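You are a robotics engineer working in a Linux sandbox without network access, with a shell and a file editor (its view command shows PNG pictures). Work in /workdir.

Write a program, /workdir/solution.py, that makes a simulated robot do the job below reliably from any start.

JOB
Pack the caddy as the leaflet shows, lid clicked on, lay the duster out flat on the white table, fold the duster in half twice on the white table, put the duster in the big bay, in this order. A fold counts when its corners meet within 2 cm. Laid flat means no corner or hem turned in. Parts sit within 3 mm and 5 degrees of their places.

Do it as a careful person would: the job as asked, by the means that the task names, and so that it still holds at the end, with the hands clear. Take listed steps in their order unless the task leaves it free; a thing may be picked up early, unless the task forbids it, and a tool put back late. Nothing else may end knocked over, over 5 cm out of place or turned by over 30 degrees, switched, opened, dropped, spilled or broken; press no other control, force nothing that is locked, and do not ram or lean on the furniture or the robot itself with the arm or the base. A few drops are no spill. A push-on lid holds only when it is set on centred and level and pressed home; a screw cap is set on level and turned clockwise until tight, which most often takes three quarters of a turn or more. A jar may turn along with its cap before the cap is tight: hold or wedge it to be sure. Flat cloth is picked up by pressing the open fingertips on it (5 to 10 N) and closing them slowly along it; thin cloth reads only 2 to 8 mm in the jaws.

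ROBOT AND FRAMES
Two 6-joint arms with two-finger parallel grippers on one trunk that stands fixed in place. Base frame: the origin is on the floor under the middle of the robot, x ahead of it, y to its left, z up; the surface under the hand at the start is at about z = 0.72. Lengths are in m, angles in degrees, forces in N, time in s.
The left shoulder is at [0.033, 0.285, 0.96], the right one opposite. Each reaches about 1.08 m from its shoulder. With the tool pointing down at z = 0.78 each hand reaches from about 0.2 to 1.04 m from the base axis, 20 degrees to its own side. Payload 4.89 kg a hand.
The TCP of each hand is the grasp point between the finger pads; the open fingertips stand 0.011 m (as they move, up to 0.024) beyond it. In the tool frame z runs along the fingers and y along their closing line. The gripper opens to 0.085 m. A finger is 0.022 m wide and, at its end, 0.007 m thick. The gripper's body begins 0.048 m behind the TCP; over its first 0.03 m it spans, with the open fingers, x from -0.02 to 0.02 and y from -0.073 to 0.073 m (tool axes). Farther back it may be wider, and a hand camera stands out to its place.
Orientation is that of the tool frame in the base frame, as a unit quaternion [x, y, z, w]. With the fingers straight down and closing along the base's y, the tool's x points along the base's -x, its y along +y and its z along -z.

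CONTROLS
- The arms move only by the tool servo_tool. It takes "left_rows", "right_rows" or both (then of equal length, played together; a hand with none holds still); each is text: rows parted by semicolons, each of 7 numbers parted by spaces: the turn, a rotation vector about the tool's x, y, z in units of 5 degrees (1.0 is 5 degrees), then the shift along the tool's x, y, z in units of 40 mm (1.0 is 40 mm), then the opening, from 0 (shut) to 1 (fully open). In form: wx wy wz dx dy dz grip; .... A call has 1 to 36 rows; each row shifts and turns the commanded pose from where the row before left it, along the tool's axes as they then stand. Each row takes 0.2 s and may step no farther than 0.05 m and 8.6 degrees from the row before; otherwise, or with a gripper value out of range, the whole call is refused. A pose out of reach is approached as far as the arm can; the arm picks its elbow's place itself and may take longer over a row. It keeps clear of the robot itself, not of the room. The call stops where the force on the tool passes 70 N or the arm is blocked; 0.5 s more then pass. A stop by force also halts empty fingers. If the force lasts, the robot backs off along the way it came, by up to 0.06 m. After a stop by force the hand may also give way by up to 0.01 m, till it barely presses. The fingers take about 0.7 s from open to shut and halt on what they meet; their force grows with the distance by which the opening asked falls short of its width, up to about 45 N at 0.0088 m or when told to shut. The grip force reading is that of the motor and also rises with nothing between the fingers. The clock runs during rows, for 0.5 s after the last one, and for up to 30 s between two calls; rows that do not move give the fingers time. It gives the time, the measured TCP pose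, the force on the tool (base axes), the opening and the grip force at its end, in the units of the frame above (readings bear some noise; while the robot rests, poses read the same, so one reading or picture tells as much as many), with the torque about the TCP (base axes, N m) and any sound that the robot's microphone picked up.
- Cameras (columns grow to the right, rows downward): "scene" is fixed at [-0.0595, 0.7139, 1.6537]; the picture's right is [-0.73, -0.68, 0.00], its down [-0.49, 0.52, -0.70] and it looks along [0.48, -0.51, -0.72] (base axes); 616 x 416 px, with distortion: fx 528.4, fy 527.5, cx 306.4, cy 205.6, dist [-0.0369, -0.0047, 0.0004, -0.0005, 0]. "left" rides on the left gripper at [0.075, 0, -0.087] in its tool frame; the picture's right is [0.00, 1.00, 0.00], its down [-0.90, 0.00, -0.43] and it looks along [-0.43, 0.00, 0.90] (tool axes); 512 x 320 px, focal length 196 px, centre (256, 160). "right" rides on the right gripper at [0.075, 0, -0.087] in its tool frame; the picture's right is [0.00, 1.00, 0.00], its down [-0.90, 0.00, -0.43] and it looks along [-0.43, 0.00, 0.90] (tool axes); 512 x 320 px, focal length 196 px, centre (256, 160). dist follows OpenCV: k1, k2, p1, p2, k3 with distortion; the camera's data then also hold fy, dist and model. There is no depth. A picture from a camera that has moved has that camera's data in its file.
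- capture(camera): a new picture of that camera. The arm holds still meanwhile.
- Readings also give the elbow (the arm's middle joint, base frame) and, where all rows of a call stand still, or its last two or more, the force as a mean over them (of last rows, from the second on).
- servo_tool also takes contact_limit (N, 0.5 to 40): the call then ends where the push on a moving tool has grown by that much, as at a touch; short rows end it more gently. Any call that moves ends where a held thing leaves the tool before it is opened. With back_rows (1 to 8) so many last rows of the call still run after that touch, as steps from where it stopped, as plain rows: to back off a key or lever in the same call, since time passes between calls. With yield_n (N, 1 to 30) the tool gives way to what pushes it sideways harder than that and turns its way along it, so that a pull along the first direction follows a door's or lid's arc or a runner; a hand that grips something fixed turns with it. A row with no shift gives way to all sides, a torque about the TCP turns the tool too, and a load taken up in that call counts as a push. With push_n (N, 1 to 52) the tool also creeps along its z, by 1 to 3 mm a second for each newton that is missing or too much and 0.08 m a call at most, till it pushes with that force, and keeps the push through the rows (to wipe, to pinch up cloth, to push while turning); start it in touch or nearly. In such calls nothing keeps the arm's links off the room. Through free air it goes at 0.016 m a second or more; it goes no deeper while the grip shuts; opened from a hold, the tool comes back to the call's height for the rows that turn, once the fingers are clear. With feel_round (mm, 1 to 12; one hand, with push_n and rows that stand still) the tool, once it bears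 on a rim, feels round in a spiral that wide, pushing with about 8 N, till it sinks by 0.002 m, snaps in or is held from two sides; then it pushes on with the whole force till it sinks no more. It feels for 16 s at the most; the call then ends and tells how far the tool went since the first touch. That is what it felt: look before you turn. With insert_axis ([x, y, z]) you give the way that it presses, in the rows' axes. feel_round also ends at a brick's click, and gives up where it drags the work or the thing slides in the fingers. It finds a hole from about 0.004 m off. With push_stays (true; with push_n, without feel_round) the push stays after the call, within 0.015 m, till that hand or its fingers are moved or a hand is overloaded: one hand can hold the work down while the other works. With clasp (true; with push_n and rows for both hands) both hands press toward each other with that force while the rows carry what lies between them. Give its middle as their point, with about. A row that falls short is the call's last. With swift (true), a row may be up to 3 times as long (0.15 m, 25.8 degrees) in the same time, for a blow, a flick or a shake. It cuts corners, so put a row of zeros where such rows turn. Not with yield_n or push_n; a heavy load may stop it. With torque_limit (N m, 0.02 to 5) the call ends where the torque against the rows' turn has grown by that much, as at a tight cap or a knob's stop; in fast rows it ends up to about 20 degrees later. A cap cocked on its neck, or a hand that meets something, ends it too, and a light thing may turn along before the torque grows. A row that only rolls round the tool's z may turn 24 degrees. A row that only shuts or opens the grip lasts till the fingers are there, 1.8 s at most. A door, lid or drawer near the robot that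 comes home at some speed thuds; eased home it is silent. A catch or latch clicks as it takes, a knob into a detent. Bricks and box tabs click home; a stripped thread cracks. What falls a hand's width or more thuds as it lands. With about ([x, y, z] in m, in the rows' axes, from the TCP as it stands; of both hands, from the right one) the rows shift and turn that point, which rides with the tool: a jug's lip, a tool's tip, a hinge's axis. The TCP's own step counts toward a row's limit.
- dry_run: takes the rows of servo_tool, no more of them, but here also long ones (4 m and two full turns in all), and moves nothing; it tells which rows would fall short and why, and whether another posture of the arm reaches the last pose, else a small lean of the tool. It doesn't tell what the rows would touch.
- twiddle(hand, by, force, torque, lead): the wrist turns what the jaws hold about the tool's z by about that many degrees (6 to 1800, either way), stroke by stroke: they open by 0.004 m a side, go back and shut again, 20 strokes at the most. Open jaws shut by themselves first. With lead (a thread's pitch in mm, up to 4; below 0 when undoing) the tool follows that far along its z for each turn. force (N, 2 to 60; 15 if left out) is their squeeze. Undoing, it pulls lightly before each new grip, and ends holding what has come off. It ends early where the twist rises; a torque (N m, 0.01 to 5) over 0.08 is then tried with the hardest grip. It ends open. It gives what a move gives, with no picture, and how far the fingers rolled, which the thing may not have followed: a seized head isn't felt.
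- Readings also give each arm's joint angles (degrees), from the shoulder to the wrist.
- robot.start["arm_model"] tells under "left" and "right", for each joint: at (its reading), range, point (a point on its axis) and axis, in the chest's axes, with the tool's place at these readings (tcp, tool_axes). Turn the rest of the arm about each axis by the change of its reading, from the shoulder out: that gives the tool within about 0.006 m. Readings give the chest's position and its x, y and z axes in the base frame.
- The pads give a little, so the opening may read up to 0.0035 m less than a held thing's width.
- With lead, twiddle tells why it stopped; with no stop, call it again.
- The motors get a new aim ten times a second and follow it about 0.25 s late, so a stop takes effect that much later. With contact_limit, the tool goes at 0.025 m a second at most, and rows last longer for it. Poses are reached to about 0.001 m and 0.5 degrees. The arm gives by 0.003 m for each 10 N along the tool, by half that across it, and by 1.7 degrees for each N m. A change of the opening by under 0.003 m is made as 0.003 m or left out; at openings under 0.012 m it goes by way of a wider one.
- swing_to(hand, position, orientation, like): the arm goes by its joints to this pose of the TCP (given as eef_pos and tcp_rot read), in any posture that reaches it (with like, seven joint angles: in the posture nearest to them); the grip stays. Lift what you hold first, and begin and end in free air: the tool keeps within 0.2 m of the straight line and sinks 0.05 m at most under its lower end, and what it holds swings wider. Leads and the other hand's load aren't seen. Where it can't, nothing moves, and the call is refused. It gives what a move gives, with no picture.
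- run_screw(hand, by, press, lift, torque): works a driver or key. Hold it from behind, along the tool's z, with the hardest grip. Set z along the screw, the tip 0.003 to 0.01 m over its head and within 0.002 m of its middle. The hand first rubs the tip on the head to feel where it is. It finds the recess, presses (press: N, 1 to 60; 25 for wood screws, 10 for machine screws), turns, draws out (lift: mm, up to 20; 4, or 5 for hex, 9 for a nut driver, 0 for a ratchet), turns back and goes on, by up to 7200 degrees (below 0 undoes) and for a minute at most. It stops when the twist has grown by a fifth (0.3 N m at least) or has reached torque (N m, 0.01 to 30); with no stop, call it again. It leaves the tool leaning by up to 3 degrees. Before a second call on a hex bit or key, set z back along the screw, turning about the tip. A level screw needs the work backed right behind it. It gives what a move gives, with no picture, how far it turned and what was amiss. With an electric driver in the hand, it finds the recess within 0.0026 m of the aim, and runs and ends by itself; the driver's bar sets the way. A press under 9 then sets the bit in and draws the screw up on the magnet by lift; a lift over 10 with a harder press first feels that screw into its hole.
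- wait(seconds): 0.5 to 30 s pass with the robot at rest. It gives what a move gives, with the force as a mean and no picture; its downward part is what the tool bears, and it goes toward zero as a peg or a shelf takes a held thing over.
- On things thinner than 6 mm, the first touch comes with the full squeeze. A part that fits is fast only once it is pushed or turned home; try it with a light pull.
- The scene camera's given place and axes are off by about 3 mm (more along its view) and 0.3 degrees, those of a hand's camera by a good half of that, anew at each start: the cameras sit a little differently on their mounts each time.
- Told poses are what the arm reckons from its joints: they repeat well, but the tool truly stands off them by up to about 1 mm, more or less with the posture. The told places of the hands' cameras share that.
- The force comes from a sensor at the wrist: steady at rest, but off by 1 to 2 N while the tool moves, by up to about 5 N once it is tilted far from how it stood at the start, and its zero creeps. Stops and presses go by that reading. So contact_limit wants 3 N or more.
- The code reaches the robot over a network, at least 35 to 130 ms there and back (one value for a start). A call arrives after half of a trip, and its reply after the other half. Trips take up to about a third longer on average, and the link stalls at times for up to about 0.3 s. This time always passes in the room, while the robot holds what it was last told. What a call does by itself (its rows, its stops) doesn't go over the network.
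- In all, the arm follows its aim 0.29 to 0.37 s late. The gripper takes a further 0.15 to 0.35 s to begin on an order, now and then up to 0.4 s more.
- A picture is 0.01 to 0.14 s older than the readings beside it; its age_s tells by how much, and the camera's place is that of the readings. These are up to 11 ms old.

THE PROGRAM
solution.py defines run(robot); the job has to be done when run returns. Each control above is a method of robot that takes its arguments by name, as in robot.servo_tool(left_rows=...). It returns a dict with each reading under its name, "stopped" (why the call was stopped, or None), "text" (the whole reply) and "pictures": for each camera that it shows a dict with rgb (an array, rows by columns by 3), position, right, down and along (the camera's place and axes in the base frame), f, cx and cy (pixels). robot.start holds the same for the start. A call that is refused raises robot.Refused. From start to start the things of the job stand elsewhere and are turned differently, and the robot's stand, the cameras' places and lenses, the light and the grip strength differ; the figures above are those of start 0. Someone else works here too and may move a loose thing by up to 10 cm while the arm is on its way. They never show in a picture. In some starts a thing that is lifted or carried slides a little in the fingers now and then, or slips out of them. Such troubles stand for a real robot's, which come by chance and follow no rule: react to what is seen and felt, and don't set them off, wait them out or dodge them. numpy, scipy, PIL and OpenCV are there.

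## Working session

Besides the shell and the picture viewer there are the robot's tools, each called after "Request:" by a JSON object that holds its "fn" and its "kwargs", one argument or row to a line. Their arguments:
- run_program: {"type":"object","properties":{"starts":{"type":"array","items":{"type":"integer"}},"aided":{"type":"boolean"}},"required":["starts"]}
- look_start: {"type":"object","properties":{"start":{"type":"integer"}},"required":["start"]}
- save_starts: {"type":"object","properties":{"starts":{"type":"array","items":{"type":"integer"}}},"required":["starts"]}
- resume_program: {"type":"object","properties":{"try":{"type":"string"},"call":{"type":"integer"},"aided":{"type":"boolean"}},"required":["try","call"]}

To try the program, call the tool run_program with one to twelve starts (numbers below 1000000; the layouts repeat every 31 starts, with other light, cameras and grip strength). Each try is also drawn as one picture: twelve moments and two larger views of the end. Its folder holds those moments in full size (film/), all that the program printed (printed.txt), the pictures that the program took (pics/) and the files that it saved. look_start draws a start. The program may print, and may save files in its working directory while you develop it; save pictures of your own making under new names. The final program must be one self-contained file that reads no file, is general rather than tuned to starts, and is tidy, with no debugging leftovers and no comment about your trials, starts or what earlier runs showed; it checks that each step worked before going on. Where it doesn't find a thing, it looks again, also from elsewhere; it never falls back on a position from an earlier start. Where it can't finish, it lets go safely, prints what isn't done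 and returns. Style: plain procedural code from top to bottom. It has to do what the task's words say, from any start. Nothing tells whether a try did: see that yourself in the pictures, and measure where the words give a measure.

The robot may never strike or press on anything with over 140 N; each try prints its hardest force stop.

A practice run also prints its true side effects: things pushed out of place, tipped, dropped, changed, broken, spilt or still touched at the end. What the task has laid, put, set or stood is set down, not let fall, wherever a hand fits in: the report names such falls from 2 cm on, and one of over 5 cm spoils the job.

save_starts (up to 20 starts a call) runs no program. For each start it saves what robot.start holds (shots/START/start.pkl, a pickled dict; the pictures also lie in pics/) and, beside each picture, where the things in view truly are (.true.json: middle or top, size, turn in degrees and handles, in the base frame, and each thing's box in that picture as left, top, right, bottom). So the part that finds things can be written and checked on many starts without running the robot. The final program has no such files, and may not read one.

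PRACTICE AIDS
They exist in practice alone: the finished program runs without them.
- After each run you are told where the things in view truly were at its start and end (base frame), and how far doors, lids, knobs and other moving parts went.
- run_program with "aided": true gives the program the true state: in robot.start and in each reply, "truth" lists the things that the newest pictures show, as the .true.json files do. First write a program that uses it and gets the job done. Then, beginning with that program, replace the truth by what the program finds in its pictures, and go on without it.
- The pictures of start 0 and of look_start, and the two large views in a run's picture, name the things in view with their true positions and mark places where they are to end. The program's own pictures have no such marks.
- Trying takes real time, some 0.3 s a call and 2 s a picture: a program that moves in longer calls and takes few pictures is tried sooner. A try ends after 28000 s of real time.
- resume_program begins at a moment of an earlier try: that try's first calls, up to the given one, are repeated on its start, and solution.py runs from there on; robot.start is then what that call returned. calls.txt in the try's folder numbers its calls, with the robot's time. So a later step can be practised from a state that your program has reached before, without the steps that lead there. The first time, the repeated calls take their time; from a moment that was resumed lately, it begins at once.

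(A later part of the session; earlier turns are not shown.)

```bash
cd /workdir; wc -l src/*.py; cat src/g_folds.py
```

```text
   265 src/a_motion.py
   118 src/b_pictures.py
   380 src/c_things.py
   529 src/d_packing.py
   103 src/e_duster_look.py
   659 src/f_duster.py
   414 src/g_folds.py
    43 src/h_run.py
  2511 total


# ---------------------------------------------------------------- folding over from the table's edge
# The strip is slid till its end overhangs the near edge. There one finger gets under both layers,
# so that they are taken without a crease, and the end is rolled over onto the far one.

SCOOP_GAP, SCOOP_LEAN = 0.07, 30.0
SCOOP_INSET, SCOOP_BITE = 0.05, 0.022
OVERHANG = 0.016
TALL = 0.03
SCOOP_PATH = [(0.04, -0.026), (0.005, -0.026), (0.005, 0.006)]


def finger_pose(point, lean, gap, side, yaw=-90.0):
    """A hand that leans along its closing line, with the inner edge of its rear (-1) or front (1) fingertip at a point."""
    p = pose(point, point[2], yaw, lean * toward(yaw + 90))
    p[:3] -= axes(p) @ [0.0, side * gap / 2, tip_length(gap)]
    return p


def scooping(hand, y, beyond, above, gap=SCOOP_GAP):
    """A hand that leans ahead, with the lower fingertip this far beyond the table's near edge and above its top."""
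    return finger_pose([now["edge"] - beyond, y, TABLE_Z + above], -SIDE[hand] * SCOOP_LEAN, gap, SIDE[hand], SIDE[hand] * 90)


def way_down(hand, y):
    """The poses that bring a hand down beside the table's near edge."""
    beside = scooping(hand, y, *SCOOP_PATH[0])
    return [at_height(beside, 0.92), raised(beside, 0.05), beside]


def scooping_line(robot, hand, choices):
    """The first y of these at which a hand can get under what overhangs the table's edge, or None."""
    routes = ((y, way_down(hand, y) + [scooping(hand, y, 0.0, 0.005, 0.0)]) for y in choices)
    return next((y for y, route in routes if arms_can(robot, approach({})[:2] + [{hand: p} for p in route])), None)


def scoop(robot, hand, y, layers):
    """From beside the table, lift one finger under the cloth that overhangs, and shut the other on it.

    Tells whether the jaws hold all the layers, uncrumpled; if not, the hand has let go and drawn back."""
    go(robot, {hand: [scooping(hand, y, *station) for station in SCOOP_PATH[1:]]}, speed=0.06, rest=1)
    if layers == 4: snap(robot, hand); say("under")  # dev
    gaps = np.linspace(SCOOP_GAP, 0.0, 13)
    shutting = [scooping(hand, y, *SCOOP_PATH[-1], gap) for gap in gaps]
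    play(robot, {hand: list(zip(shutting, [*gaps[1:], 0.0]))})
    set_jaws(robot, [hand], 0.0)
    log("SCOOP", layers, width(hand)); snap(robot, hand)  # dev
    if 0.0006 + 0.0005 * layers < width(hand) < 0.002 + 0.001 * layers:
        return True
    play(robot, {hand: list(zip(shutting[::-1], [*gaps[-2::-1], SCOOP_GAP]))})
    go(robot, {hand: [scooping(hand, y, 0.04, SCOOP_PATH[-1][1]), way_down(hand, y)[0]]}, 0.02, speed=0.1)
    return False


def shove(robot, place, across, legs):
    """Press two fingertips on the folded duster, either side of a place, and slide it over the table by these shifts and turns."""
    half_turn = sum(spin for _, spin in legs) / 2
    p = tips_pose(place, TABLE_Z + 0.008, wrap(heading(across) + half_turn - 115, 180) + 25 - half_turn, (0.0, 0.0), SCOOP_GAP)
    go(robot, routes_of(approach({"right": p})), 0.02, opening=SCOOP_GAP)
    press_evenly(robot, "right", p, dict(pleat_grip(place, across, SCOOP_GAP), push=6))
    for shift, spin in legs:
        shares = np.linspace(0.0, 1.0, math.ceil(max(length(shift) / 0.012, abs(spin) / 6)) + 2)[1:]
        play(robot, {"right": [(where("right") + pose(shift, 0.0, spin) * share, SCOOP_GAP) for share in shares]}, push_n=6, push_stays=True)
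    go(robot, {"right": raised(where("right"), 0.05)}, 0.03)


def last_fold(sheet):
    """The middle of the sheet's last fold, and the way that it faces."""
    sides = np.roll(sheet["corners"], -1, axis=0) - sheet["corners"]
    i = np.argmin([leftward(unit(side)) @ now["spine"] for side in sides])
    return sheet["corners"][i] + sides[i] / 2, -leftward(unit(sides[i] - sides[i - 2]))


def press_spine(robot, sheet):
    """Where the middle of the last fold still stands up, the outline is notched: stroke it down. Gives the sheet."""
    for _ in range(2):
        middle, out = last_fold(sheet)
        spine = sheet["outline"][((sheet["outline"] - middle) @ out > -0.06) & (np.abs((sheet["outline"] - middle) @ leftward(out)) < 0.14)]
        log("SPINE", np.ptp(spine @ out) if len(spine) else 0, sheet["hem gaps"], TRUTH["duster"]["top_z"]); meet("spine", False)  # dev
        if not len(spine) or np.ptp(spine @ out) < 0.011:
            break
        with_either_hand(robot, stroke_flat, stroke_over(spine[np.argmin(spine @ out)] - out * 0.01, out))
        sheet = measure_sheet(robot, 1)
    return sheet


def turn_to(robot, sheet, facing, pivot, middle):
    """Slide the folded duster to a pivot, turn it there till its last fold faces a heading, and slide its middle to a place.

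    It is turned too far and back again, which takes the twist out of the cloth between the fingertips."""
    out = last_fold(sheet)[1]
    spin = wrap(facing - heading(out))
    beyond = float(np.clip(spin / 4, -12, 12))
    legs = [(pivot - sheet["middle"], 0.0), (np.zeros(2), spin + beyond), (middle - pivot, 0.0), (np.zeros(2), -beyond)]
    shove(robot, sheet["middle"], leftward(out), legs)
    now["spine"], now["open"], now["duster"] = toward(facing), spun(now["open"], spin), middle


def feel_edge(robot, y):
    """Note where the table's near edge is, by a light touch."""
    beside = scooping("right", y, 0.02, -0.012)
    go(robot, {"right": [at_height(beside, 0.92), raised(beside, 0.04), beside]}, opening=SCOOP_GAP, rest=1)
    if not move(robot, {"right": shifted(beside, [0.04, 0.0])}, speed=0.015, contact_limit=3):
        raise Trouble("the table's edge is not to be felt")
    now["edge"] += where("right")[0] - beside[0] - 0.02
    log("EDGE", now["edge"] - TRUTH.get("white table", {"top": [0, 0]})["top"][0] + 0.304)  # dev
    go(robot, {"right": [scooping("right", y, 0.015, above) for above in (-0.012, 0.08)]}, 0.02)


def ends_of(sheet):
    """The near and the far end of a strip that lies along x, each as its right and its left corner."""
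    by_x = sheet["corners"][np.argsort(sheet["corners"][:, 0])]
    return [end[np.argsort(end[:, 1])] for end in (by_x[:2], by_x[2:])]


def slide_over_edge(robot):
    """Draw the strip toward the robot till its end overhangs. Gives its two open corners."""
    for leeway in (1.0, 1.0, 1.0, 1.5, 2.0):
        near, far = ends_of(measure_sheet(robot, 1))
        way = unit(far[1] - near[1])
        lacking = far[1, 0] - DUSTER_SIDE * way[0] - (now["edge"] - OVERHANG)
        log("OVER", length(far[1] - near[1]), lacking, heading(way))  # dev
        if abs(lacking) < 0.004 * leeway and abs(heading(way)) < 3 * leeway:
            return near[1], far[1]
        place = far[1] - way * (DUSTER_SIDE - 0.075) - leftward(way) * DUSTER_SIDE / 4
        shove(robot, place, leftward(way), [([-lacking - 0.08 * way[1], 0.16 * way[1]], -heading(way))])
        now["duster"] = np.array([now["edge"] + 0.145, far[:, 1].mean()])
    raise Trouble("the duster would not lie at the table's edge")


def scoop_strip(robot):
    """Take the strip's near end in the right hand. Gives the y of the grip and the two open corners."""
    for _ in range(3):
        near, far = slide_over_edge(robot)
        y = near[1] - SCOOP_INSET
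        go(robot, {"right": way_down("right", y)}, opening=SCOOP_GAP, rest=1)
        log("NEAR", near, K()[np.argsort(K()[:, 0])[:2]])  # dev
        near = corner_near(snap(robot, "right"), np.array([now["edge"] - 0.008, near[1]]), (toward(180), toward(90)))
        log("NEAR", near)  # dev
        if scoop(robot, "right", y, 2):
            return y, near, far
        shove(robot, now["duster"] + [0.06, 0.0], toward(90), [(np.array([0.05, 0.0]), 0.0)])
    raise Trouble("the duster's end was not caught")


def corner_near(view, corner, ways):
    """Where a corner of the duster shows in a close view, given where it is expected and the ways out across its two edges."""
    outline = duster_outline([view], corner, 0.06)
    for out, along in (ways, ways[::-1]) if outline is not None else ():
        edge = outline[(np.abs((outline - corner) @ along + 0.02) < 0.011) & (np.abs((outline - corner) @ out) < 0.02)]
        if len(edge) > 15:
            corner = corner + out * np.median((edge - corner) @ out)
    return corner


def rolling(start, end, back, twist):
    """The poses that roll a held end over from start to above end, where the hand leans back and is turned by so much."""
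    stations = ((0.04, 0.035, SCOOP_LEAN), (0.22, 0.08, 5.0), (0.48, 0.085, -30.0), (0.8, 0.055, -back), (1.0, 0.032, -back), (1.0, 0.014, -back))
    return [finger_pose([*(start + (end - start) * share), TABLE_Z + height], lean, 0.0, -1, twist * share - 90) for share, height, lean in stations]


def lean_back_at(place):
    """How far the right hand can lean back over a place."""
    return next((back for back in range(35, -11, -5) if reachable("right", finger_pose([place[0] + 0.03, place[1], TABLE_Z + 0.02], -back, 0.0, -1))), -15)


def fold_over(robot, y, near, far):
    """Lay the open corner of the held end on the far one, which is watched on the way. Gives where that lies.

    A strip that reaches too far for the hand to lean back over its end is first pulled nearer."""
    twist = 2 * heading(far - near)
    jutting = spun([SCOOP_BITE, near[1] - y], twist)
    pulls = np.outer([0.0, 0.025, 0.045, 0.065, 0.085], toward(170 + twist / 2))
    pull = next((pull for pull in pulls if lean_back_at(far + pull - jutting) >= 30), pulls[-1])
    start, far = np.array([now["edge"] - 0.005, y]) + pull, far + pull
    back = lean_back_at(far - jutting)
    if pull.any():
        carry_through(robot, [{"right": finger_pose([*start, TABLE_Z + 0.014], SCOOP_LEAN, 0.0, -1)}], 0.06)
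    say("pull")  # dev
    carry_through(robot, [{"right": p} for p in rolling(start, far - jutting, back, twist)[:4]], 0.08)
    log("FAR", far, K()[np.argsort(K()[:, 2])[:2]])  # dev
    far = corner_near(snap(robot, "right"), far - [0.004, 0.0], (toward(twist / 2), toward(90 + twist / 2)))
    end = far - jutting
    log("FAR", far, pull, back, twist)  # dev
    carry_through(robot, [{"right": p} for p in rolling(start, end, back, twist)[4:]], 0.06, 0.008)
    snap(robot, "right"); say("land")  # dev
    gaps, low = np.linspace(0.0, 0.024, 5), 0.0115 + 0.031 * max(0.0, -math.radians(back))
    leaving = [finger_pose([*(end + toward(twist) * ahead), TABLE_Z + height], -back, gap, 1, twist - 90) for ahead, height, gap in
               [(0.001, low, gap) for gap in gaps] + [(0.029, low, gaps[-1]), (0.038, 0.06, gaps[-1])]]
    play(robot, {"right": list(zip(leaving, [*gaps[1:], gaps[-1]]))})
    go(robot, {"right": leaving[-2:]}, 0.02, speed=0.06)
    snap(robot, "right"); say("left")  # dev
    with_either_hand(robot, stroke_flat, stroke_over(end, toward(twist), 0.058))
    say("smooth")  # dev
    now["spine"], now["open"], now["duster"] = toward(180), toward(45), far - 0.083
    return far


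def turn_down_ear(robot):
    """The corner that no hand held may have stayed behind on top: stroke it over to its place. Gives the sheet."""
    sheet = measure_sheet(robot, 2)
    for further in (0.0, 0.02):
        if not rumpled(now["view"], sheet["outline"]):
            break
        (_, near_left), (far_right, far_left) = ends_of(sheet)
        tip = far_left + 0.42 * (far_right - far_left) + 0.4 * (near_left - far_left)
        out = unit(far_right - tip)
        for ahead in (-0.008, 0.034):
            with_either_hand(robot, stroke_flat, stroke_over(tip + out * (ahead + further), out))
        say("ear")  # dev
        sheet = measure_sheet(robot, 2)
    return sheet


def top_corner_height(robot, corner, out):
    """How high the top layer's tip stands over a corner of the folded duster, by how far it juts out in a low view."""
    view = overhead(robot, corner, 0.11, 90.0, 55.0)
    outline = duster_outline([view], corner, 0.07)
    if outline is None:
        raise Trouble("the duster's corner is not to be seen")
    tip = outline[np.argmax(outline @ out)] + 0.002 * out
    sight = (tip - view["position"][:2]) / (view["position"][2] - TABLE_Z)
    log("TIP", np.linalg.solve(np.column_stack([-out, sight]), tip - corner), np.round((K() - [*corner, TABLE_Z]) * 1000)); meet("tip", False)  # dev
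    return np.linalg.solve(np.column_stack([-out, sight]), tip - corner)[1]


def settle_top_corner(robot, sheet):
    """Uncurl the topmost of the four corners while it stands off the others. Gives the sheet."""
    for tries_left in (2, 1, 0):
        corner = sheet["corners"][np.argmax(sheet["corners"] @ now["open"])]
        out = unit(corner - sheet["middle"])
        height = top_corner_height(robot, corner, out)
        if height < (0.013 if tries_left else TALL):
            return sheet
        if tries_left:
            with_either_hand(robot, uncurl, pleat_grip(corner - out * 0.048, out, 0.05))
            sheet = measure_sheet(robot, 2)
    raise Trouble("the top corner would not lie down")


def make_sure_of_fold(sheet, folds):
    """A fold that misses its mark leaves the outline too large or notched, or the top layer rumpled."""
    wanted = np.array([0.5, 0.5, 1.0, 1.0] if folds == 1 else [0.5] * 4) * DUSTER_SIDE - 0.0015
    log("CHECK", folds, np.sort(sheet["sides"]) - wanted, sheet["corner gaps"], sheet["hem gaps"]); meet("fold%d" % folds, False); rumpled(now["view"], sheet["outline"])  # dev
    excess, (least, most) = np.sort(sheet["sides"]) - wanted, [(-0.012, 0.0095), (-0.0085, 0.0125)][folds - 1]
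    if (excess.min() < least or excess.max() > most or sheet["corner gaps"].max() > 0.0115 or sheet["hem gaps"].max() > 0.0055
            or rumpled(now["view"], sheet["outline"])):
        raise Trouble("the corners did not meet in fold %d" % folds)
    return sheet


def fold_again(robot, sheet):
    """Fold the strip in half and give it as it then lies. Where the robot stands too near to the table for a scoop, it takes a pleat."""
    y = scooping_line(robot, "right", now["spot"][1] + np.array([0.03, 0.08, 0.11]))
    turn_to(robot, sheet, -90.0, now["spot"], np.array([now["spot"][0], now["spot"][1] if y is None else y - 0.03]))
    if y is None:
        return fold_in_half(robot, measure_sheet(robot, 1), 2)
    feel_edge(robot, y)
    far = fold_over(robot, *scoop_strip(robot))
    sheet = turn_down_ear(robot)
    beyond, bottom = np.sort(np.linalg.norm(sheet["corners"][np.argsort(-sheet["corners"][:, 1])[:2]] - far, axis=1))
    log("LANDED", beyond, bottom)  # dev
    if beyond > 0.015 or bottom > DUSTER_SIDE / 2 + 0.008:
        raise Trouble("the corners did not meet in fold 2")
    return settle_top_corner(robot, sheet)


# ---------------------------------------------------------------- into the bay
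# Each station of the route gives a distance back from where the corners are let go, a height and a lean.
# While the duster hangs, the lean bends its corners back the other way than the scoop did.

CORNER_OVERHANG, BAY_REACH = 0.03, 0.085
BAY_ROUTE = [(0.24, 0.27, 0.0), (0.235, 0.235, -52.0), (0.13, 0.125, -45.0), (0.045, 0.044, -40.0), (0.0, 0.025, -40.0)]


def corner_over_edge(robot, sheet, y):
    """Turn the folded duster till its four corners point at the robot, and slide them over the table's edge. Gives their y."""
    for _ in range(3):
        i = np.argmax(sheet["corners"] @ now["open"])
        out = unit(unit(sheet["corners"][i] - sheet["corners"][i - 1]) + unit(sheet["corners"][i] - sheet["corners"][i - 3]))
        spin, reach = wrap(180 - heading(out)), (sheet["corners"][i] - sheet["middle"]) @ out + 0.003
        now["duster"] = np.array([now["edge"] - CORNER_OVERHANG + reach, y])
        shift = now["duster"] - sheet["middle"]
        log("CORNER", spin, shift, sheet["corners"][i], K().mean(0))  # dev
        if abs(spin) < 8 and abs(shift[0]) < 0.005 and abs(shift[1]) < 0.02:
            return sheet["corners"][i, 1]
        shove(robot, sheet["middle"], leftward(out), [(np.zeros(2), spin * 1.04), (shift, 0.0)])
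        say("edge")  # dev
        sheet, now["open"] = measure_sheet(robot, 2), toward(180)
    raise Trouble("the duster would not lie at the table's edge")


def scoop_corners(robot, sheet, line):
    """Take the four corners of the folded duster in one hand."""
    for _ in range(3):
        y = corner_over_edge(robot, sheet, line)
        go(robot, routes_of(approach({})[:2]), 0.03)
        go(robot, {PACKER: way_down(PACKER, y)}, opening=SCOOP_GAP, rest=1)
        snap(robot, PACKER); say("ready")  # dev
        if scoop(robot, PACKER, y, 4):
            return
        shove(robot, now["duster"] + [0.02, 0.0], toward(90), [(np.array([0.05, 0.0]), 0.0)])
        now["duster"] = now["duster"] + [0.05, 0.0]
        sheet = make_sure_of_fold(measure_sheet(robot, 2), 2)
    raise Trouble("the duster's corners were not caught")


def way_to_bay(robot, goal, yaw):
    """The poses that lift the held corners and bring them to a goal, leaning as far as the arm can. Gives the last lean too."""
    held = tips(PACKER)[:2]
    lifting = [finger_pose([held[0] + ahead, held[1], TABLE_Z + height], lean, 0.0, 1, 90.0)
               for ahead, height, lean in ((0.0, 0.04, -SCOOP_LEAN), (0.1, 0.27, 0.0))]
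    for share in (1.0, 0.75, 0.5):
        landing = [finger_pose([*(goal - toward(yaw + 90) * back), TABLE_Z + height], lean * share, 0.0, 1, yaw) for back, height, lean in BAY_ROUTE]
        stations = [{PACKER: leaned_to_reach(PACKER, p)} for p in lifting + landing]
        if reachable(PACKER, shifted(landing[-1], toward(yaw + 90) * 0.05)) and arms_can(robot, stations):
            break
    return stations, BAY_ROUTE[-1][2] * share


def put_in_bay(robot, sheet):
    """Scoop the folded duster up by its four corners, draw it down across the bay from corner to corner, and stroke the corners flat."""
    caddy = now["places"]["caddy"]
    line = scooping_line(robot, PACKER, caddy[1] - np.array([0.35, 0.3, 0.4]))
    if line is None:
        return pinch_into_bay(robot, sheet)
    scoop_corners(robot, sheet, line)
    say("scoop")  # dev
    yaw, way = caddy[2] + 45, toward(caddy[2] + 135)
    goal = in_base(caddy, BAY_MIDDLE) + way * BAY_REACH
    stations, lean = way_to_bay(robot, goal, yaw)
    carry_through(robot, stations[:3], 0.1)
    say("hang"); snap(robot, PACKER); log("LEAN", lean)  # dev
    carry_through(robot, stations[3:], 0.08, 0.008)
    say("land"); snap(robot, PACKER)  # dev
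    gaps = np.linspace(0.0, 0.028, 5)
    leaving = [finger_pose([*goal, TABLE_Z + BAY_ROUTE[-1][1]], lean, gap, 1, yaw) for gap in gaps]
    play(robot, {PACKER: list(zip(leaving, [*gaps[1:], gaps[-1]]))})
    go(robot, {PACKER: [leaving[-1] + [*way * ahead, up, 0, 0, 0] for ahead, up in ((0.022, 0.008), (0.045, 0.06))]}, 0.02, speed=0.06)
    snap(robot, PACKER); say("off")  # dev
    upright = level_pose(PACKER, goal, FLOOR_Z + 0.01, yaw, 0.0)
    if upright is not None:
        stroke_flat(robot, PACKER, upright, dict(stroke_over(goal + way * 0.002, way, 0.046), floor=FLOOR_Z + 0.002))
    say("pat")  # dev


def pinch_into_bay(robot, sheet):
    """Turn the folded duster on the table, take it by its last fold, and trail it over the wall into the bay."""
    caddy = now["places"]["caddy"]
    bay, way = in_base(caddy, BAY_MIDDLE), toward(caddy[2] + 90)
    start = bay + way * ((now["spot"] - bay) @ way + 0.05)
    turn_to(robot, sheet, heading(way), start, start)
    sheet = measure_sheet(robot, 2)
    meet("turned", False)  # dev
    corners = sheet["corners"]
    middles = (corners + np.roll(corners, -1, axis=0)) / 2
    i = np.argmax(middles @ way)
    out = -leftward(unit(corners[i - 3] - corners[i]))
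    grip = edge_grip(middles[i], out, 4, 0.01, 0.06)
    goal = bay + way * ((grip["at"] - sheet["middle"]) @ out + 0.012)
    run, wall = (goal - grip["at"]) @ way, (goal - bay) @ way + 0.1
    route = [(0.3, run * 0.3 - 0.02, 0.02), (1.0, run - 0.06, 0.055), (1.0, wall - 0.045, 0.055), (1.0, 0.045, 0.03)]
    lay = take_hold(robot, [plan_lay({PACKER: grip}, heading(way) - heading(out), way, goal, route, floor=FLOOR_Z, into=["caddy"])])
    log_halves("pinch", lay, 2)  # dev
    carry_through(robot, stations_of(lay), 0.09, 0.008)
    snap(robot, PACKER); log_halves("land", lay, 2)  # dev
    let_go(robot, dict(lay, stroke=0.078))
    log_halves("end", lay, 2)  # dev


def make_sure_of_bay(robot):
    """The duster has to lie between the bay's walls, and still as a neat square."""
    caddy = now["places"]["caddy"]
    bay = in_base(caddy, BAY_MIDDLE)
    view = overhead(robot, bay, 0.3, -90.0, 12.0, PACKER)
    outline = duster_outline([view], bay, 0.2, FLOOR_Z + 0.01)
    if outline is None:
        raise Trouble("the duster did not get into the bay")
    sheet, now["duster"] = fit_sheet(outline), outline.mean(0)
    log("BAY", sheet["sides"] - DUSTER_SIDE / 2, sheet["corner gaps"], sheet["hem gaps"], np.abs(spun(outline - bay, -caddy[2])).max(0)); rumpled(view, outline, FLOOR_Z + 0.01); meet("bay")  # dev
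    if (np.any(np.abs(spun(outline - bay, -caddy[2])) > np.array(BAY_SIZE) / 2 + 0.01) or sheet["corner gaps"].max() > 0.018
            or np.abs(sheet["sides"] - DUSTER_SIDE / 2).max() > 0.025 or rumpled(view, outline, FLOOR_Z + 0.01)):
        raise Trouble("the duster does not lie neatly in the bay")
    log("DONE", now["clock"]); print("done", now["clock"])  # dev
    if AGAIN: raise Trouble("again")  # dev


def lift_to_spot(robot, place):
    """Pinch up the duster at a place on or beside the caddy, and lay it down on the work spot."""
    caddy, lays = now["places"]["caddy"], []
    way = toward(caddy[2] - 90)
    floor = (FLOOR_Z if abs((place - caddy[:2]) @ way) < CADDY_SIZE[1] / 2 else TABLE_Z) + 0.006
    route = [(0.0, 0.0, 0.2), (0.0, 0.0, 0.41), (0.5, 0.1, 0.41), (1.0, 0.2, 0.36), (1.0, 0.13, 0.2)]
    for aside in [np.zeros(2)] + [0.04 * toward(degrees) for degrees in range(0, 360, 90)]:
        for further in (0.12, 0.04, -0.04, -0.12):
            grip = dict(pleat_grip(place + aside, -way, 0.05), floor=floor)
            lays.append(plan_lay({PACKER: grip}, 0.0, way, now["spot"] + way * further, route, into=["caddy"]))
    hang_and_lay(robot, take_hold(robot, [dict(lay, cost=cost + now["chance"].uniform(0, 6)) for cost, lay in enumerate(lays) if lay]))
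    now["open"] = np.zeros(2)


def fetch_back(robot):
    """Bring a duster that lies by the caddy, or at the table's edge, back to the work spot."""
    caddy = now["places"]["caddy"]
    spot = in_base(caddy, [0.0, -0.12])
    outline = duster_outline([overhead(robot, spot, 0.42, -90.0, 0.0, PACKER)], spot, 0.3)
    if outline is not None and outline[:, 1].mean() > caddy[1] - 0.24:
        return lift_to_spot(robot, outline.mean(0))
    outline = look_at_duster(robot)
    if outline[:, 0].min() < now["edge"] + 0.01:
        place = outline.mean(0)
        shove(robot, place, toward(90), [(np.array([max(0.08, now["spot"][0] - place[0]), 0.0]), 0.0)])
        now["duster"] = now["spot"]
```

```bash
cd /workdir; cat src/h_run.py; cat dev/ed.py; cat dev/build.py
```

```text
# ---------------------------------------------------------------- the job

def stow_duster(robot):
    """Lay out the duster, fold it twice and put it in the bay. A step that fails starts all that over, while there is time."""
    for attempt in range(ATTEMPTS):
        try:
            if attempt:
                fetch_back(robot)
            sheet = lay_out_flat(robot)
            meet("flat", False)  # dev
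            sheet = make_sure_of_fold(press_spine(robot, fold_in_half(robot, sheet, 1)), 1)
            sheet = make_sure_of_fold(fold_again(robot, sheet), 2)
            put_in_bay(robot, sheet)
            return make_sure_of_bay(robot)
        except Trouble as trouble:
            log("TROUBLE", trouble); meet("trouble", False)  # dev
            drop_everything(robot)
            if attempt == ATTEMPTS - 1 or now["clock"] > PATIENCE - 250:
                raise trouble


def withdraw(robot):
    """Lower whatever is still held till it touches, let it go, and take both hands away."""
    for hand in HANDS:
        if now["opening"][hand] < 0.001 < width(hand):
            move(robot, {hand: leaned_to_reach(hand, at_height(where(hand), TABLE_Z + 0.02))}, contact_limit=4)
            set_jaws(robot, [hand], min(FULL_OPEN, width(hand) + 0.012))
    move(robot, {hand: [leaned_to_reach(hand, at_height(where(hand), max(0.95, where(hand)[2]))), rest_pose(hand)] for hand in HANDS})


def run(robot):
    begin(robot)
    undone = "The caddy is not packed, and the duster is not folded and put away"
    try:
        pack_caddy(robot)
        undone = "The duster is not folded and put away"
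        find_work_spot(robot)
        stow_duster(robot)
    except (Trouble, robot.Refused) as trouble:
        print("%s: %s." % (undone, trouble))
    withdraw(robot)
def sub(f,a,b):
    s=open(f).read(); assert s.count(a)==1,(f,a,s.count(a)); open(f,'w').write(s.replace(a,b))
def cut(f,a,b,new=''):
    s=open(f).read(); i=s.index(a); j=s.index(b,i) if b else len(s); open(f,'w').write(s[:i]+new+s[j:])
A='src/a_motion.py'; B='src/b_pictures.py'; C='src/c_things.py'; D='src/d_packing.py'; E='src/e_duster_look.py'; F='src/f_duster.py'
G='src/g_folds.py'; H='src/h_run.py'
import sys,glob
parts=[a for a in sys.argv[1:] if a!='final']
src=sorted(glob.glob('/workdir/src/*.py'))
s=''.join(open(f).read() for f in src)
if 'final' in sys.argv:
    s=''.join(l for l in s.splitlines(True) if not l.rstrip().endswith('# dev'))
else:
    s+=''.join('\n\n'+open(f).read() for f in parts)+open('/workdir/dev/wrap.py').read()
open('/workdir/solution.py','w').write(s)
compile(s,'solution.py','exec')
```

```bash
cd /workdir; cat src/f_duster.py | cut -c1-230 | head -340
```

```text
# ---------------------------------------------------------------- pinching cloth
# A grip tells where the inner finger pins the cloth ("at"), which way the outer one stands ("out"), how far
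# from it ("gap") and how much lower ("step"). The outer finger then ploughs the edge up against the inner one.

BITE, HEM_BITE, TOP_BITE = 0.045, 0.034, 0.028
INSET = 0.022
CORNER_INSET = 0.012
LAYER, PLEAT_STEP = 0.0009, 0.00015
PINCH_PUSH, STROKE_PUSH = 12, 8
SHARE, PLEAT_SHARE, PLEAT_LATER = 0.35, 0.55, 0.7
PLEAT_TURNS = [(1.0, 0.8, 0.55, 0.32, 0.2), (1.0, 0.68, 0.43, 0.2)]


def edge_grip(edge, out, layers, overhang=0.012, bite=BITE):
    """A grip on an edge. With an overhang below zero both fingers stand on the cloth and take its top layer only."""
    gap = min(0.08, bite + max(overhang, 0.006))
    return {"at": edge + out * (overhang - gap), "out": out, "gap": gap, "step": LAYER * layers * (overhang > 0)}


def pleat_grip(middle, out, gap):
    """A grip with both fingers on the cloth, wide enough to raise a pleat of all its layers with the ridge at a place."""
    return {"at": middle - out * gap / 2, "out": out, "gap": gap, "step": PLEAT_STEP, "pleat": True}


def jaws_over(p, grip, gap):
    """A hand turned as at p and open by gap over a grip."""
    tilt = np.clip(math.degrees(grip["step"] / (gap + 0.007)), -6, 8)
    return tips_pose(grip["at"] + grip["out"] * gap / 2, grip.get("floor", TABLE_Z) + 0.008, p[3], p[4:] - grip["out"] * tilt, gap)


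def sweep(hand, p, grip, first, last, stride, tilt=0.0):
    """The rows that change the opening while the inner finger stands still. The jaws lag the arm by a row."""
    gaps = np.linspace(first, last, round(abs(last - first) / stride) + 1)
    off = where(hand) - jaws_over(p, grip, first) - np.append(np.zeros(4), grip["out"] * tilt)
    return [(jaws_over(p, grip, lagging) + off, gap) for lagging, gap in zip(gaps, [*gaps[1:], last])]


def outer_share(hand, grip):
    """How much of a hand's push on the cloth its outer finger bears."""
    push, torque = np.array([force(hand), now[hand + "_torque"]]) - now["unloaded", hand]
    torque -= np.cross(tips(hand) - where(hand)[:3], push)
    share = 0.5 - torque[:2] @ leftward(grip["out"]) / max(push[2], 4.0) / (width(hand) + 0.007)
    log("SHARE", hand, width(hand), grip["step"], share, push)  # dev
    return share


def press_evenly(robot, hand, p, grip):
    """Set the open fingertips down and tilt the hand till both bear. Gives the grip with the step that was felt."""
    gap, start = grip["gap"], jaws_over(p, grip, grip["gap"])
    go(robot, {hand: [raised(start, 0.03), start]}, opening=gap, speed=0.15, rest=1)
    now["unloaded", hand] = np.array([force(hand), now[hand + "_torque"]])
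    path = [(start, gap)] * 6
    for _ in range(7):
        play(robot, {hand: path}, push_n=grip.get("push", PINCH_PUSH), push_stays=True)
        lacking = (PLEAT_SHARE if "pleat" in grip else SHARE) - outer_share(hand, grip)
        if abs(lacking) < 0.13:
            break
        tilted = dict(grip, step=grip["step"] + float(np.clip(lacking * 0.0016, -0.001, 0.001)))
        path = [(where(hand) + jaws_over(p, tilted, gap) - jaws_over(p, grip, gap), gap)] * 3
        grip = grip if "pleat" in grip else tilted
    return grip


def in_turns(robot, poses, grips, marks):
    """Take the jaws of the hands that press on the cloth through these shares of their gaps, by turns, so that it is not skewed.

    In a pleat the moving finger must bear the more, or it slides over the cloth and the ridge comes to lie off its place."""
    for turn_ in range(max(map(len, marks)) - 1):
        for (hand, grip), shares in zip(grips.items(), marks):
            if turn_ + 1 < len(shares):
                first, last = np.minimum(FULL_OPEN, grip["gap"] * np.array(shares[turn_:turn_ + 2]))
                tilt = np.clip((PLEAT_LATER - outer_share(hand, grip)) * first * 20, -0.3, 0.5) if turn_ else 0.0
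                play(robot, {hand: sweep(hand, poses[hand], grip, first, last, 0.004, tilt)}, push_n=grip.get("push", PINCH_PUSH), push_stays=True)


def pinch(robot, poses, grips):
    """Shut the jaws of the hands that press on the cloth; on a pleat the last of the way with the push taken off."""
    in_turns(robot, poses, grips, PLEAT_TURNS if len(grips) == 2 else [(1.0, 0.0)])
    move(robot, {hand: tips_pose(tips(hand), max(TABLE_Z + 0.008, tips(hand)[2] + 0.003), p[3], p[4:], 0.0)
                 for hand, p in poses.items() if hand in grips}, rest=1)
    set_jaws(robot, grips, 0.0)
    for hand, grip in grips.items(): log("PINCH", hand, grip["gap"], grip["step"], poses[hand][4:], width(hand)); snap(robot, hand)  # dev
    if min(width(hand) for hand in grips) < 0.0008:
        raise Trouble("the pinch did not take")


def undo_pleat(robot, lay):
    """Press a pleat that both hands have just raised on the table again, and open the jaws along the cloth."""
    for hand in lay["grips"]:
        play(robot, {hand: [(where(hand), 0.0)] * 6}, push_n=PINCH_PUSH, push_stays=True)
    in_turns(robot, lay["poses"], lay["grips"], [(0.0, 0.25, 0.6, 0.85, 1.04), (0.0, 0.42, 0.75, 1.04)])
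    go(robot, {hand: leaned_to_reach(hand, raised(where(hand), 0.06)) for hand in HANDS}, 0.03)


def stroke_flat(robot, hand, p, stroke):
    """Set one fingertip down to pin the cloth, and open the jaws so that the other strokes it outward."""
    start = raised(jaws_over(p, stroke, 0.013), 0.001)
    go(robot, {hand: [leaned_to_reach(hand, at_height(start, where(hand)[2])), raised(start, 0.025), start]}, opening=0.013, speed=0.15, rest=1)
    play(robot, {hand: [(start, 0.013)] * 5}, push_n=STROKE_PUSH, push_stays=True)
    play(robot, {hand: sweep(hand, p, stroke, 0.013, stroke["gap"], 0.005)}, push_n=STROKE_PUSH)
    go(robot, {hand: leaned_to_reach(hand, raised(where(hand), 0.05))}, 0.03)
    snap(robot, hand)  # dev


def stroke_over(place, out, gap=0.084):
    """A stroke whose moving finger sets out just behind a place."""
    return {"at": place - out * 0.034, "out": out, "gap": gap, "step": -0.0015}


def uncurl(robot, hand, p, grip):
    """Raise a low pleat behind a tip that curls up, and draw it out again: that bends the crease back."""
    grip = press_evenly(robot, hand, p, grip)
    in_turns(robot, {hand: p}, {hand: grip}, [(1.0, 0.5, 1.15)])
    go(robot, {hand: leaned_to_reach(hand, raised(where(hand), 0.05))}, 0.03)
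    snap(robot, hand)  # dev


def with_either_hand(robot, work, grip):
    """Do work at a grip with the hand that can best do it, the other out of its way. Tells whether one could."""
    options = []
    for hand in HANDS:
        for yaw in wrap(heading(grip["out"]) - 90, 180) + np.array([-180, 0, 180]):
            p = level_pose(hand, grip["at"], TABLE_Z + 0.008, yaw, 0.0, (0.0, 0.0), grip["out"] * 0.05)
            if p is not None and hands_clear({hand: jaws_over(p, grip, grip["gap"])}, grip["gap"]):
                options.append((abs(yaw) / 180 + length(p[4:]) / 20 + length(p[:3] - where(hand)[:3]), hand, p))
    for _, hand, p in sorted(options, key=lambda option: option[0]):
        stations = approach({hand: p})
        if arms_can(robot, stations + [{hand: p}]):
            go(robot, routes_of(stations), 0.02)
            work(robot, hand, p, grip)
            return True
    return False


# ---------------------------------------------------------------- laying cloth
# A lay takes one grip a hand and carries the cloth along a route till the grips' middle is at a goal.
# Each station of the route gives the share of the way and of the spin, a distance back from there and a height.
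# The cloth trails under the outer fingers, so that the pinched edge falls forward when it is let go.

def hanging_route(hang, run):
    top = hang + 0.025
    return [(0.0, 0.0, 0.8 * top), (0.34, 0.34 * run, top), (0.67, 0.67 * run, top), (1.0, run, top), (1.0, 0.65 * run, 0.75 * top)]


def combing_route(hang, goal, low):
    """Down beside the table's near edge and up over it, which combs out whatever is turned under."""
    run = goal[0] - now["edge"] + 0.045
    return hanging_route(hang, run)[:4] + [(1.0, run, low), (1.0, run - 0.09, low), (1.0, 0.05, min(low, 0.035))]


def stroke_way(lay, hand):
    out = spun(lay["grips"][hand]["out"], lay["spin"])
    return out * math.copysign(1.0, out @ lay["way"])


def lay_poses(lay, share=1.0, back=0.0, height=0.008):
    """The hands' poses at a station; near the floor their fingertips are level, and a pose out of reach is None."""
    middle, poses = lay["middle"] + (lay["goal"] - lay["middle"]) * share - lay["way"] * back, {}
    for hand, offset in lay["offsets"].items():
        offset = spun(offset, lay["spin"] * share)
        spot, lean = (middle + offset, lay["floor"] + height, lay["poses"][hand][3] + lay["spin"] * share), -unit(offset) * lay["apart"]
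        if height < 0.02:
            poses[hand] = level_pose(hand, *spot, 0.0, lean, stroke_way(lay, hand) * 0.025)
        else:
            p = tips_pose(*spot, leaned_to_reach(hand, tips_pose(*spot, lean, 0.0))[4:], 0.0)
            poses[hand] = p if reachable(hand, p) else None
    return poses


def stations_of(lay):
    """The poses at all the stations of a lay, or None if any is out of reach."""
    stations = [lay_poses(lay, *station) for station in lay["route"] + [(1.0, 0.014, 0.016), (1.0, 0.0, 0.008)]]
    return stations if all(p is not None for station in stations for p in station.values()) else None


def span_of(lay):
    return 2 * max(map(length, lay["offsets"].values()))


def with_span(lay, span):
    return dict(lay, offsets={hand: unit(offset) * span / 2 for hand, offset in lay["offsets"].items()})


def slackened(lay, by):
    """The lay with the hands a little nearer to each other, if they can reach that."""
    slack = with_span(lay, max(0.0, span_of(lay) - by))
    return slack if stations_of(slack) else lay


def on_clear_table(places):
    return grid_sample(*now["clear"], places).min() > 0.5


def hands_clear(poses, gap, beside=()):
    """Whether hands at these poses are clear of the things on the table and of each other."""
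    balls = [gripper_balls(p, gap) for p in poses.values()]
    if len(balls) == 2:
        (left, left_radii), (right, right_radii) = balls
        if (np.linalg.norm(left[:, None] - right, axis=2) - left_radii[:, None] - right_radii).min() < 0.012:
            return False
    return all(clearance(*hand, beside) > 0.006 for hand in balls)


def plan_lay(grips, spin, way, goal, route, **details):
    """Plan a lay that turns the cloth by spin and ends going along way. Gives None where the arms cannot do it."""
    middle = np.mean([grip["at"] for grip in grips.values()], axis=0)
    offsets = {hand: grip["at"] - middle for hand, grip in grips.items()}
    lay = {"grips": grips, "middle": middle, "offsets": offsets, "spin": wrap(spin), "way": way, "goal": goal, "route": route,
           "floor": TABLE_Z, "into": (), "apart": 0.0, "stroke": 0.084, "poses": {}, "cost": 0.0, **details}
    if len(grips) == 2:
        line = wrap(heading(offsets["left"]) - 90)
        if abs(line) > 110 or abs(line + lay["spin"]) > 110:
            return None
        lay["apart"], lay["cost"] = float(np.interp(span_of(lay), [0.07, 0.14, 0.22], [17, 8, 0])), abs(line) / 90
    for hand, grip in grips.items():
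        options = []
        for yaw in wrap(heading(grip["out"]) - 90, 180) + np.array([-180, 0, 180]):
            start = level_pose(hand, grip["at"], TABLE_Z + 0.008, yaw, 0.0, -unit(offsets[hand]) * lay["apart"], grip["out"] * grip["gap"] * 0.6)
            end = None if start is None else lay_poses(dict(lay, poses={hand: start}, offsets={hand: offsets[hand]}))[hand]
            if end is not None and toward(yaw) @ offsets[hand] <= max(0.0, span_of(lay) - 0.1):
                options.append((max(abs(yaw), abs(end[3])) / 180 + (length(start[4:]) + length(end[4:])) / 25, start))
        if not options or not ("floor" in grip or on_clear_table([grip["at"], grip["at"] + grip["out"] * (grip["gap"] + 0.006)])):
            return None
        cost, lay["poses"][hand] = min(options, key=lambda option: option[0])
        lay["cost"] += cost
    stations = stations_of(lay)
    opened = {hand: jaws_over(p, grips[hand], grips[hand]["gap"]) for hand, p in lay["poses"].items()}
    if stations and hands_clear(opened, BITE + 0.02, lay["into"]) and all(hands_clear(station, 0.03, lay["into"]) for station in stations):
        return lay
    return None


def routes_of(stations):
    return {hand: [station[hand] for station in stations] for hand in stations[0]}


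def approach(poses):
    """The stations that bring the hands over these poses; an idle hand goes to rest."""
    return [{hand: leaned_to_reach(hand, at_height(where(hand), max(0.92, where(hand)[2]))) for hand in HANDS},
            {hand: leaned_to_reach(hand, at_height(poses[hand], 0.92)) if hand in poses else rest_pose(hand) for hand in HANDS},
            {hand: raised(poses[hand], 0.05) if hand in poses else rest_pose(hand) for hand in HANDS}]


def arms_can(robot, stations):
    """Ask the robot whether its arms get through these stations."""
    rows = {}
    for hand in HANDS:
        route = [station.get(hand, rest_pose(hand)) for station in stations]
        route = [where(hand)] + [p for a, b in zip(route, route[1:]) for p in (a, (a + b) / 2)] + route[-1:]
        rows[hand + "_rows"] = ";".join(row_text(a, b, 0.04) for a, b in zip(route, route[1:]))
    try:
        return "fall short" not in robot.dry_run(**rows)["text"]
    except robot.Refused:
        return False


def take_hold(robot, lays):
    """Pinch the cloth for the cheapest of these lays that the arms can do, and give that lay."""
    lays = sorted((lay for lay in lays if lay), key=lambda lay: lay["cost"])
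    lay = next((lay for lay in lays[:14] if arms_can(robot, approach(lay["poses"]) + [lay["poses"]] + stations_of(lay))), None)
    if lay is None:
        raise Trouble("the duster is out of reach")
    log_lay(lay)  # dev
    now["opening"].update({hand: grip["gap"] for hand, grip in lay["grips"].items()})
    go(robot, routes_of(approach(lay["poses"])), 0.02)
    together = all("pleat" in grip for grip in lay["grips"].values())
    try:
        for hands in [list(lay["grips"])] if together else [[hand] for hand in lay["grips"]]:
            pinch(robot, lay["poses"], {hand: press_evenly(robot, hand, lay["poses"][hand], lay["grips"][hand]) for hand in hands})
    except Trouble:
        set_jaws(robot, HANDS, 0.06, 2)
        raise
    return lay


def carry_through(robot, stations, speed=0.15, within=0.04):
    go(robot, routes_of(stations), within, speed=speed, rest=2)
    if min(width(hand) for hand in stations[0]) < 0.0005:
        raise Trouble("the duster slipped")


def let_go(robot, lay):
    """Open the jaws forward, lift them off, and stroke each pinched edge flat."""
    ends = {hand: where(hand) for hand in lay["grips"]}
    places = {hand: {"at": tips(hand)[:2], "out": stroke_way(lay, hand), "step": 0.0} for hand in ends}
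    for hand in ends: snap(robot, hand)  # dev
    play(robot, {hand: sweep(hand, p, places[hand], 0.0, 0.04, 0.008) for hand, p in ends.items()})
    go(robot, {hand: leaned_to_reach(hand, raised(where(hand), 0.05)) for hand in ends}, 0.03)
    for hand in ends: snap(robot, hand)  # dev
    for hand, place in places.items():
        if 0 < span_of(lay) < 0.25:
            go(robot, {other: leaned_to_reach(other, shifted(raised(p, 0.06), unit((p - ends[hand])[:2]) * 0.1)) for other, p in ends.items()}, 0.03)
        stroke_flat(robot, hand, ends[hand], dict(stroke_over(place["at"] - place["out"] * 0.009, place["out"], lay["stroke"]), floor=lay["floor"]))


def tip_over(robot, lay):
    """Open the jaws forward and lay the pleat that stands in them down with the rear fingers."""
    ends = {hand: where(hand) for hand in lay["grips"]}
    places = {hand: {"at": tips(hand)[:2], "out": stroke_way(lay, hand), "step": 0.0} for hand in ends}
    for hand in ends: snap(robot, hand)  # dev
    play(robot, {hand: sweep(hand, p, places[hand], 0.0, 0.04, 0.008) for hand, p in ends.items()})
    arc = [(0.0, 0.014), (0.011, 0.013), (0.02, 0.006), (0.024, -0.003)]
    go(robot, {hand: [raised(shifted(where(hand), places[hand]["out"] * ahead), up) for ahead, up in arc] for hand in ends}, 0.02, speed=0.04, rest=1)
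    go(robot, {hand: leaned_to_reach(hand, raised(where(hand), 0.06)) for hand in ends}, 0.03)
    for hand in ends: snap(robot, hand)  # dev


def drop_everything(robot):
    """Lift whatever cloth is held, lay it down on the work spot, and raise the open hands."""
    holding = [hand for hand in HANDS if 0.0005 < width(hand) and now["opening"][hand] < 0.001]
    if holding:
        lifted = {hand: leaned_to_reach(hand, at_height(where(hand), max(TABLE_Z + 0.38, where(hand)[2]))) for hand in HANDS}
        way = now["spot"] - np.mean([lifted[hand][:2] for hand in holding], axis=0)
        laying = [{hand: leaned_to_reach(hand, at_height(shifted(lifted[hand], way + [ahead, 0.0]), TABLE_Z + height)) if hand in holding else rest_pose(hand)
                   for hand in HANDS} for ahead, height in ((0.15, 0.38), (-0.04, 0.04))]
        for station in [lifted] + laying:
            for _ in range(3):
                if "left the tool" not in (move(robot, station, speed=0.15) or ""):
                    break
        now["duster"], now["open"] = now["spot"], np.zeros(2)
    set_jaws(robot, HANDS, 0.06, 2)
    move(robot, {hand: leaned_to_reach(hand, at_height(where(hand), max(0.86, where(hand)[2]))) for hand in HANDS})


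# ---------------------------------------------------------------- laying the duster out

ATTEMPTS, PATIENCE = 12, 2000


def overhead(robot, spot, height=0.5, yaw=0.0, slant=0.0, hand="right"):
    routes = {other: viewpoint(hand, spot, height, yaw, slant) if other == hand else rest_pose(other) for other in HANDS}
    go(robot, {other: [leaned_to_reach(other, at_height(where(other), max(where(other)[2], min(p[2], 0.92)))), p] for other, p in routes.items()},
       0.03, opening=FULL_OPEN, rest=2)
    return snap(robot, hand)


def find_work_spot(robot):
    """Note where the white table is clear, and the middle of a clear stretch that is as near to both arms as can be.
```

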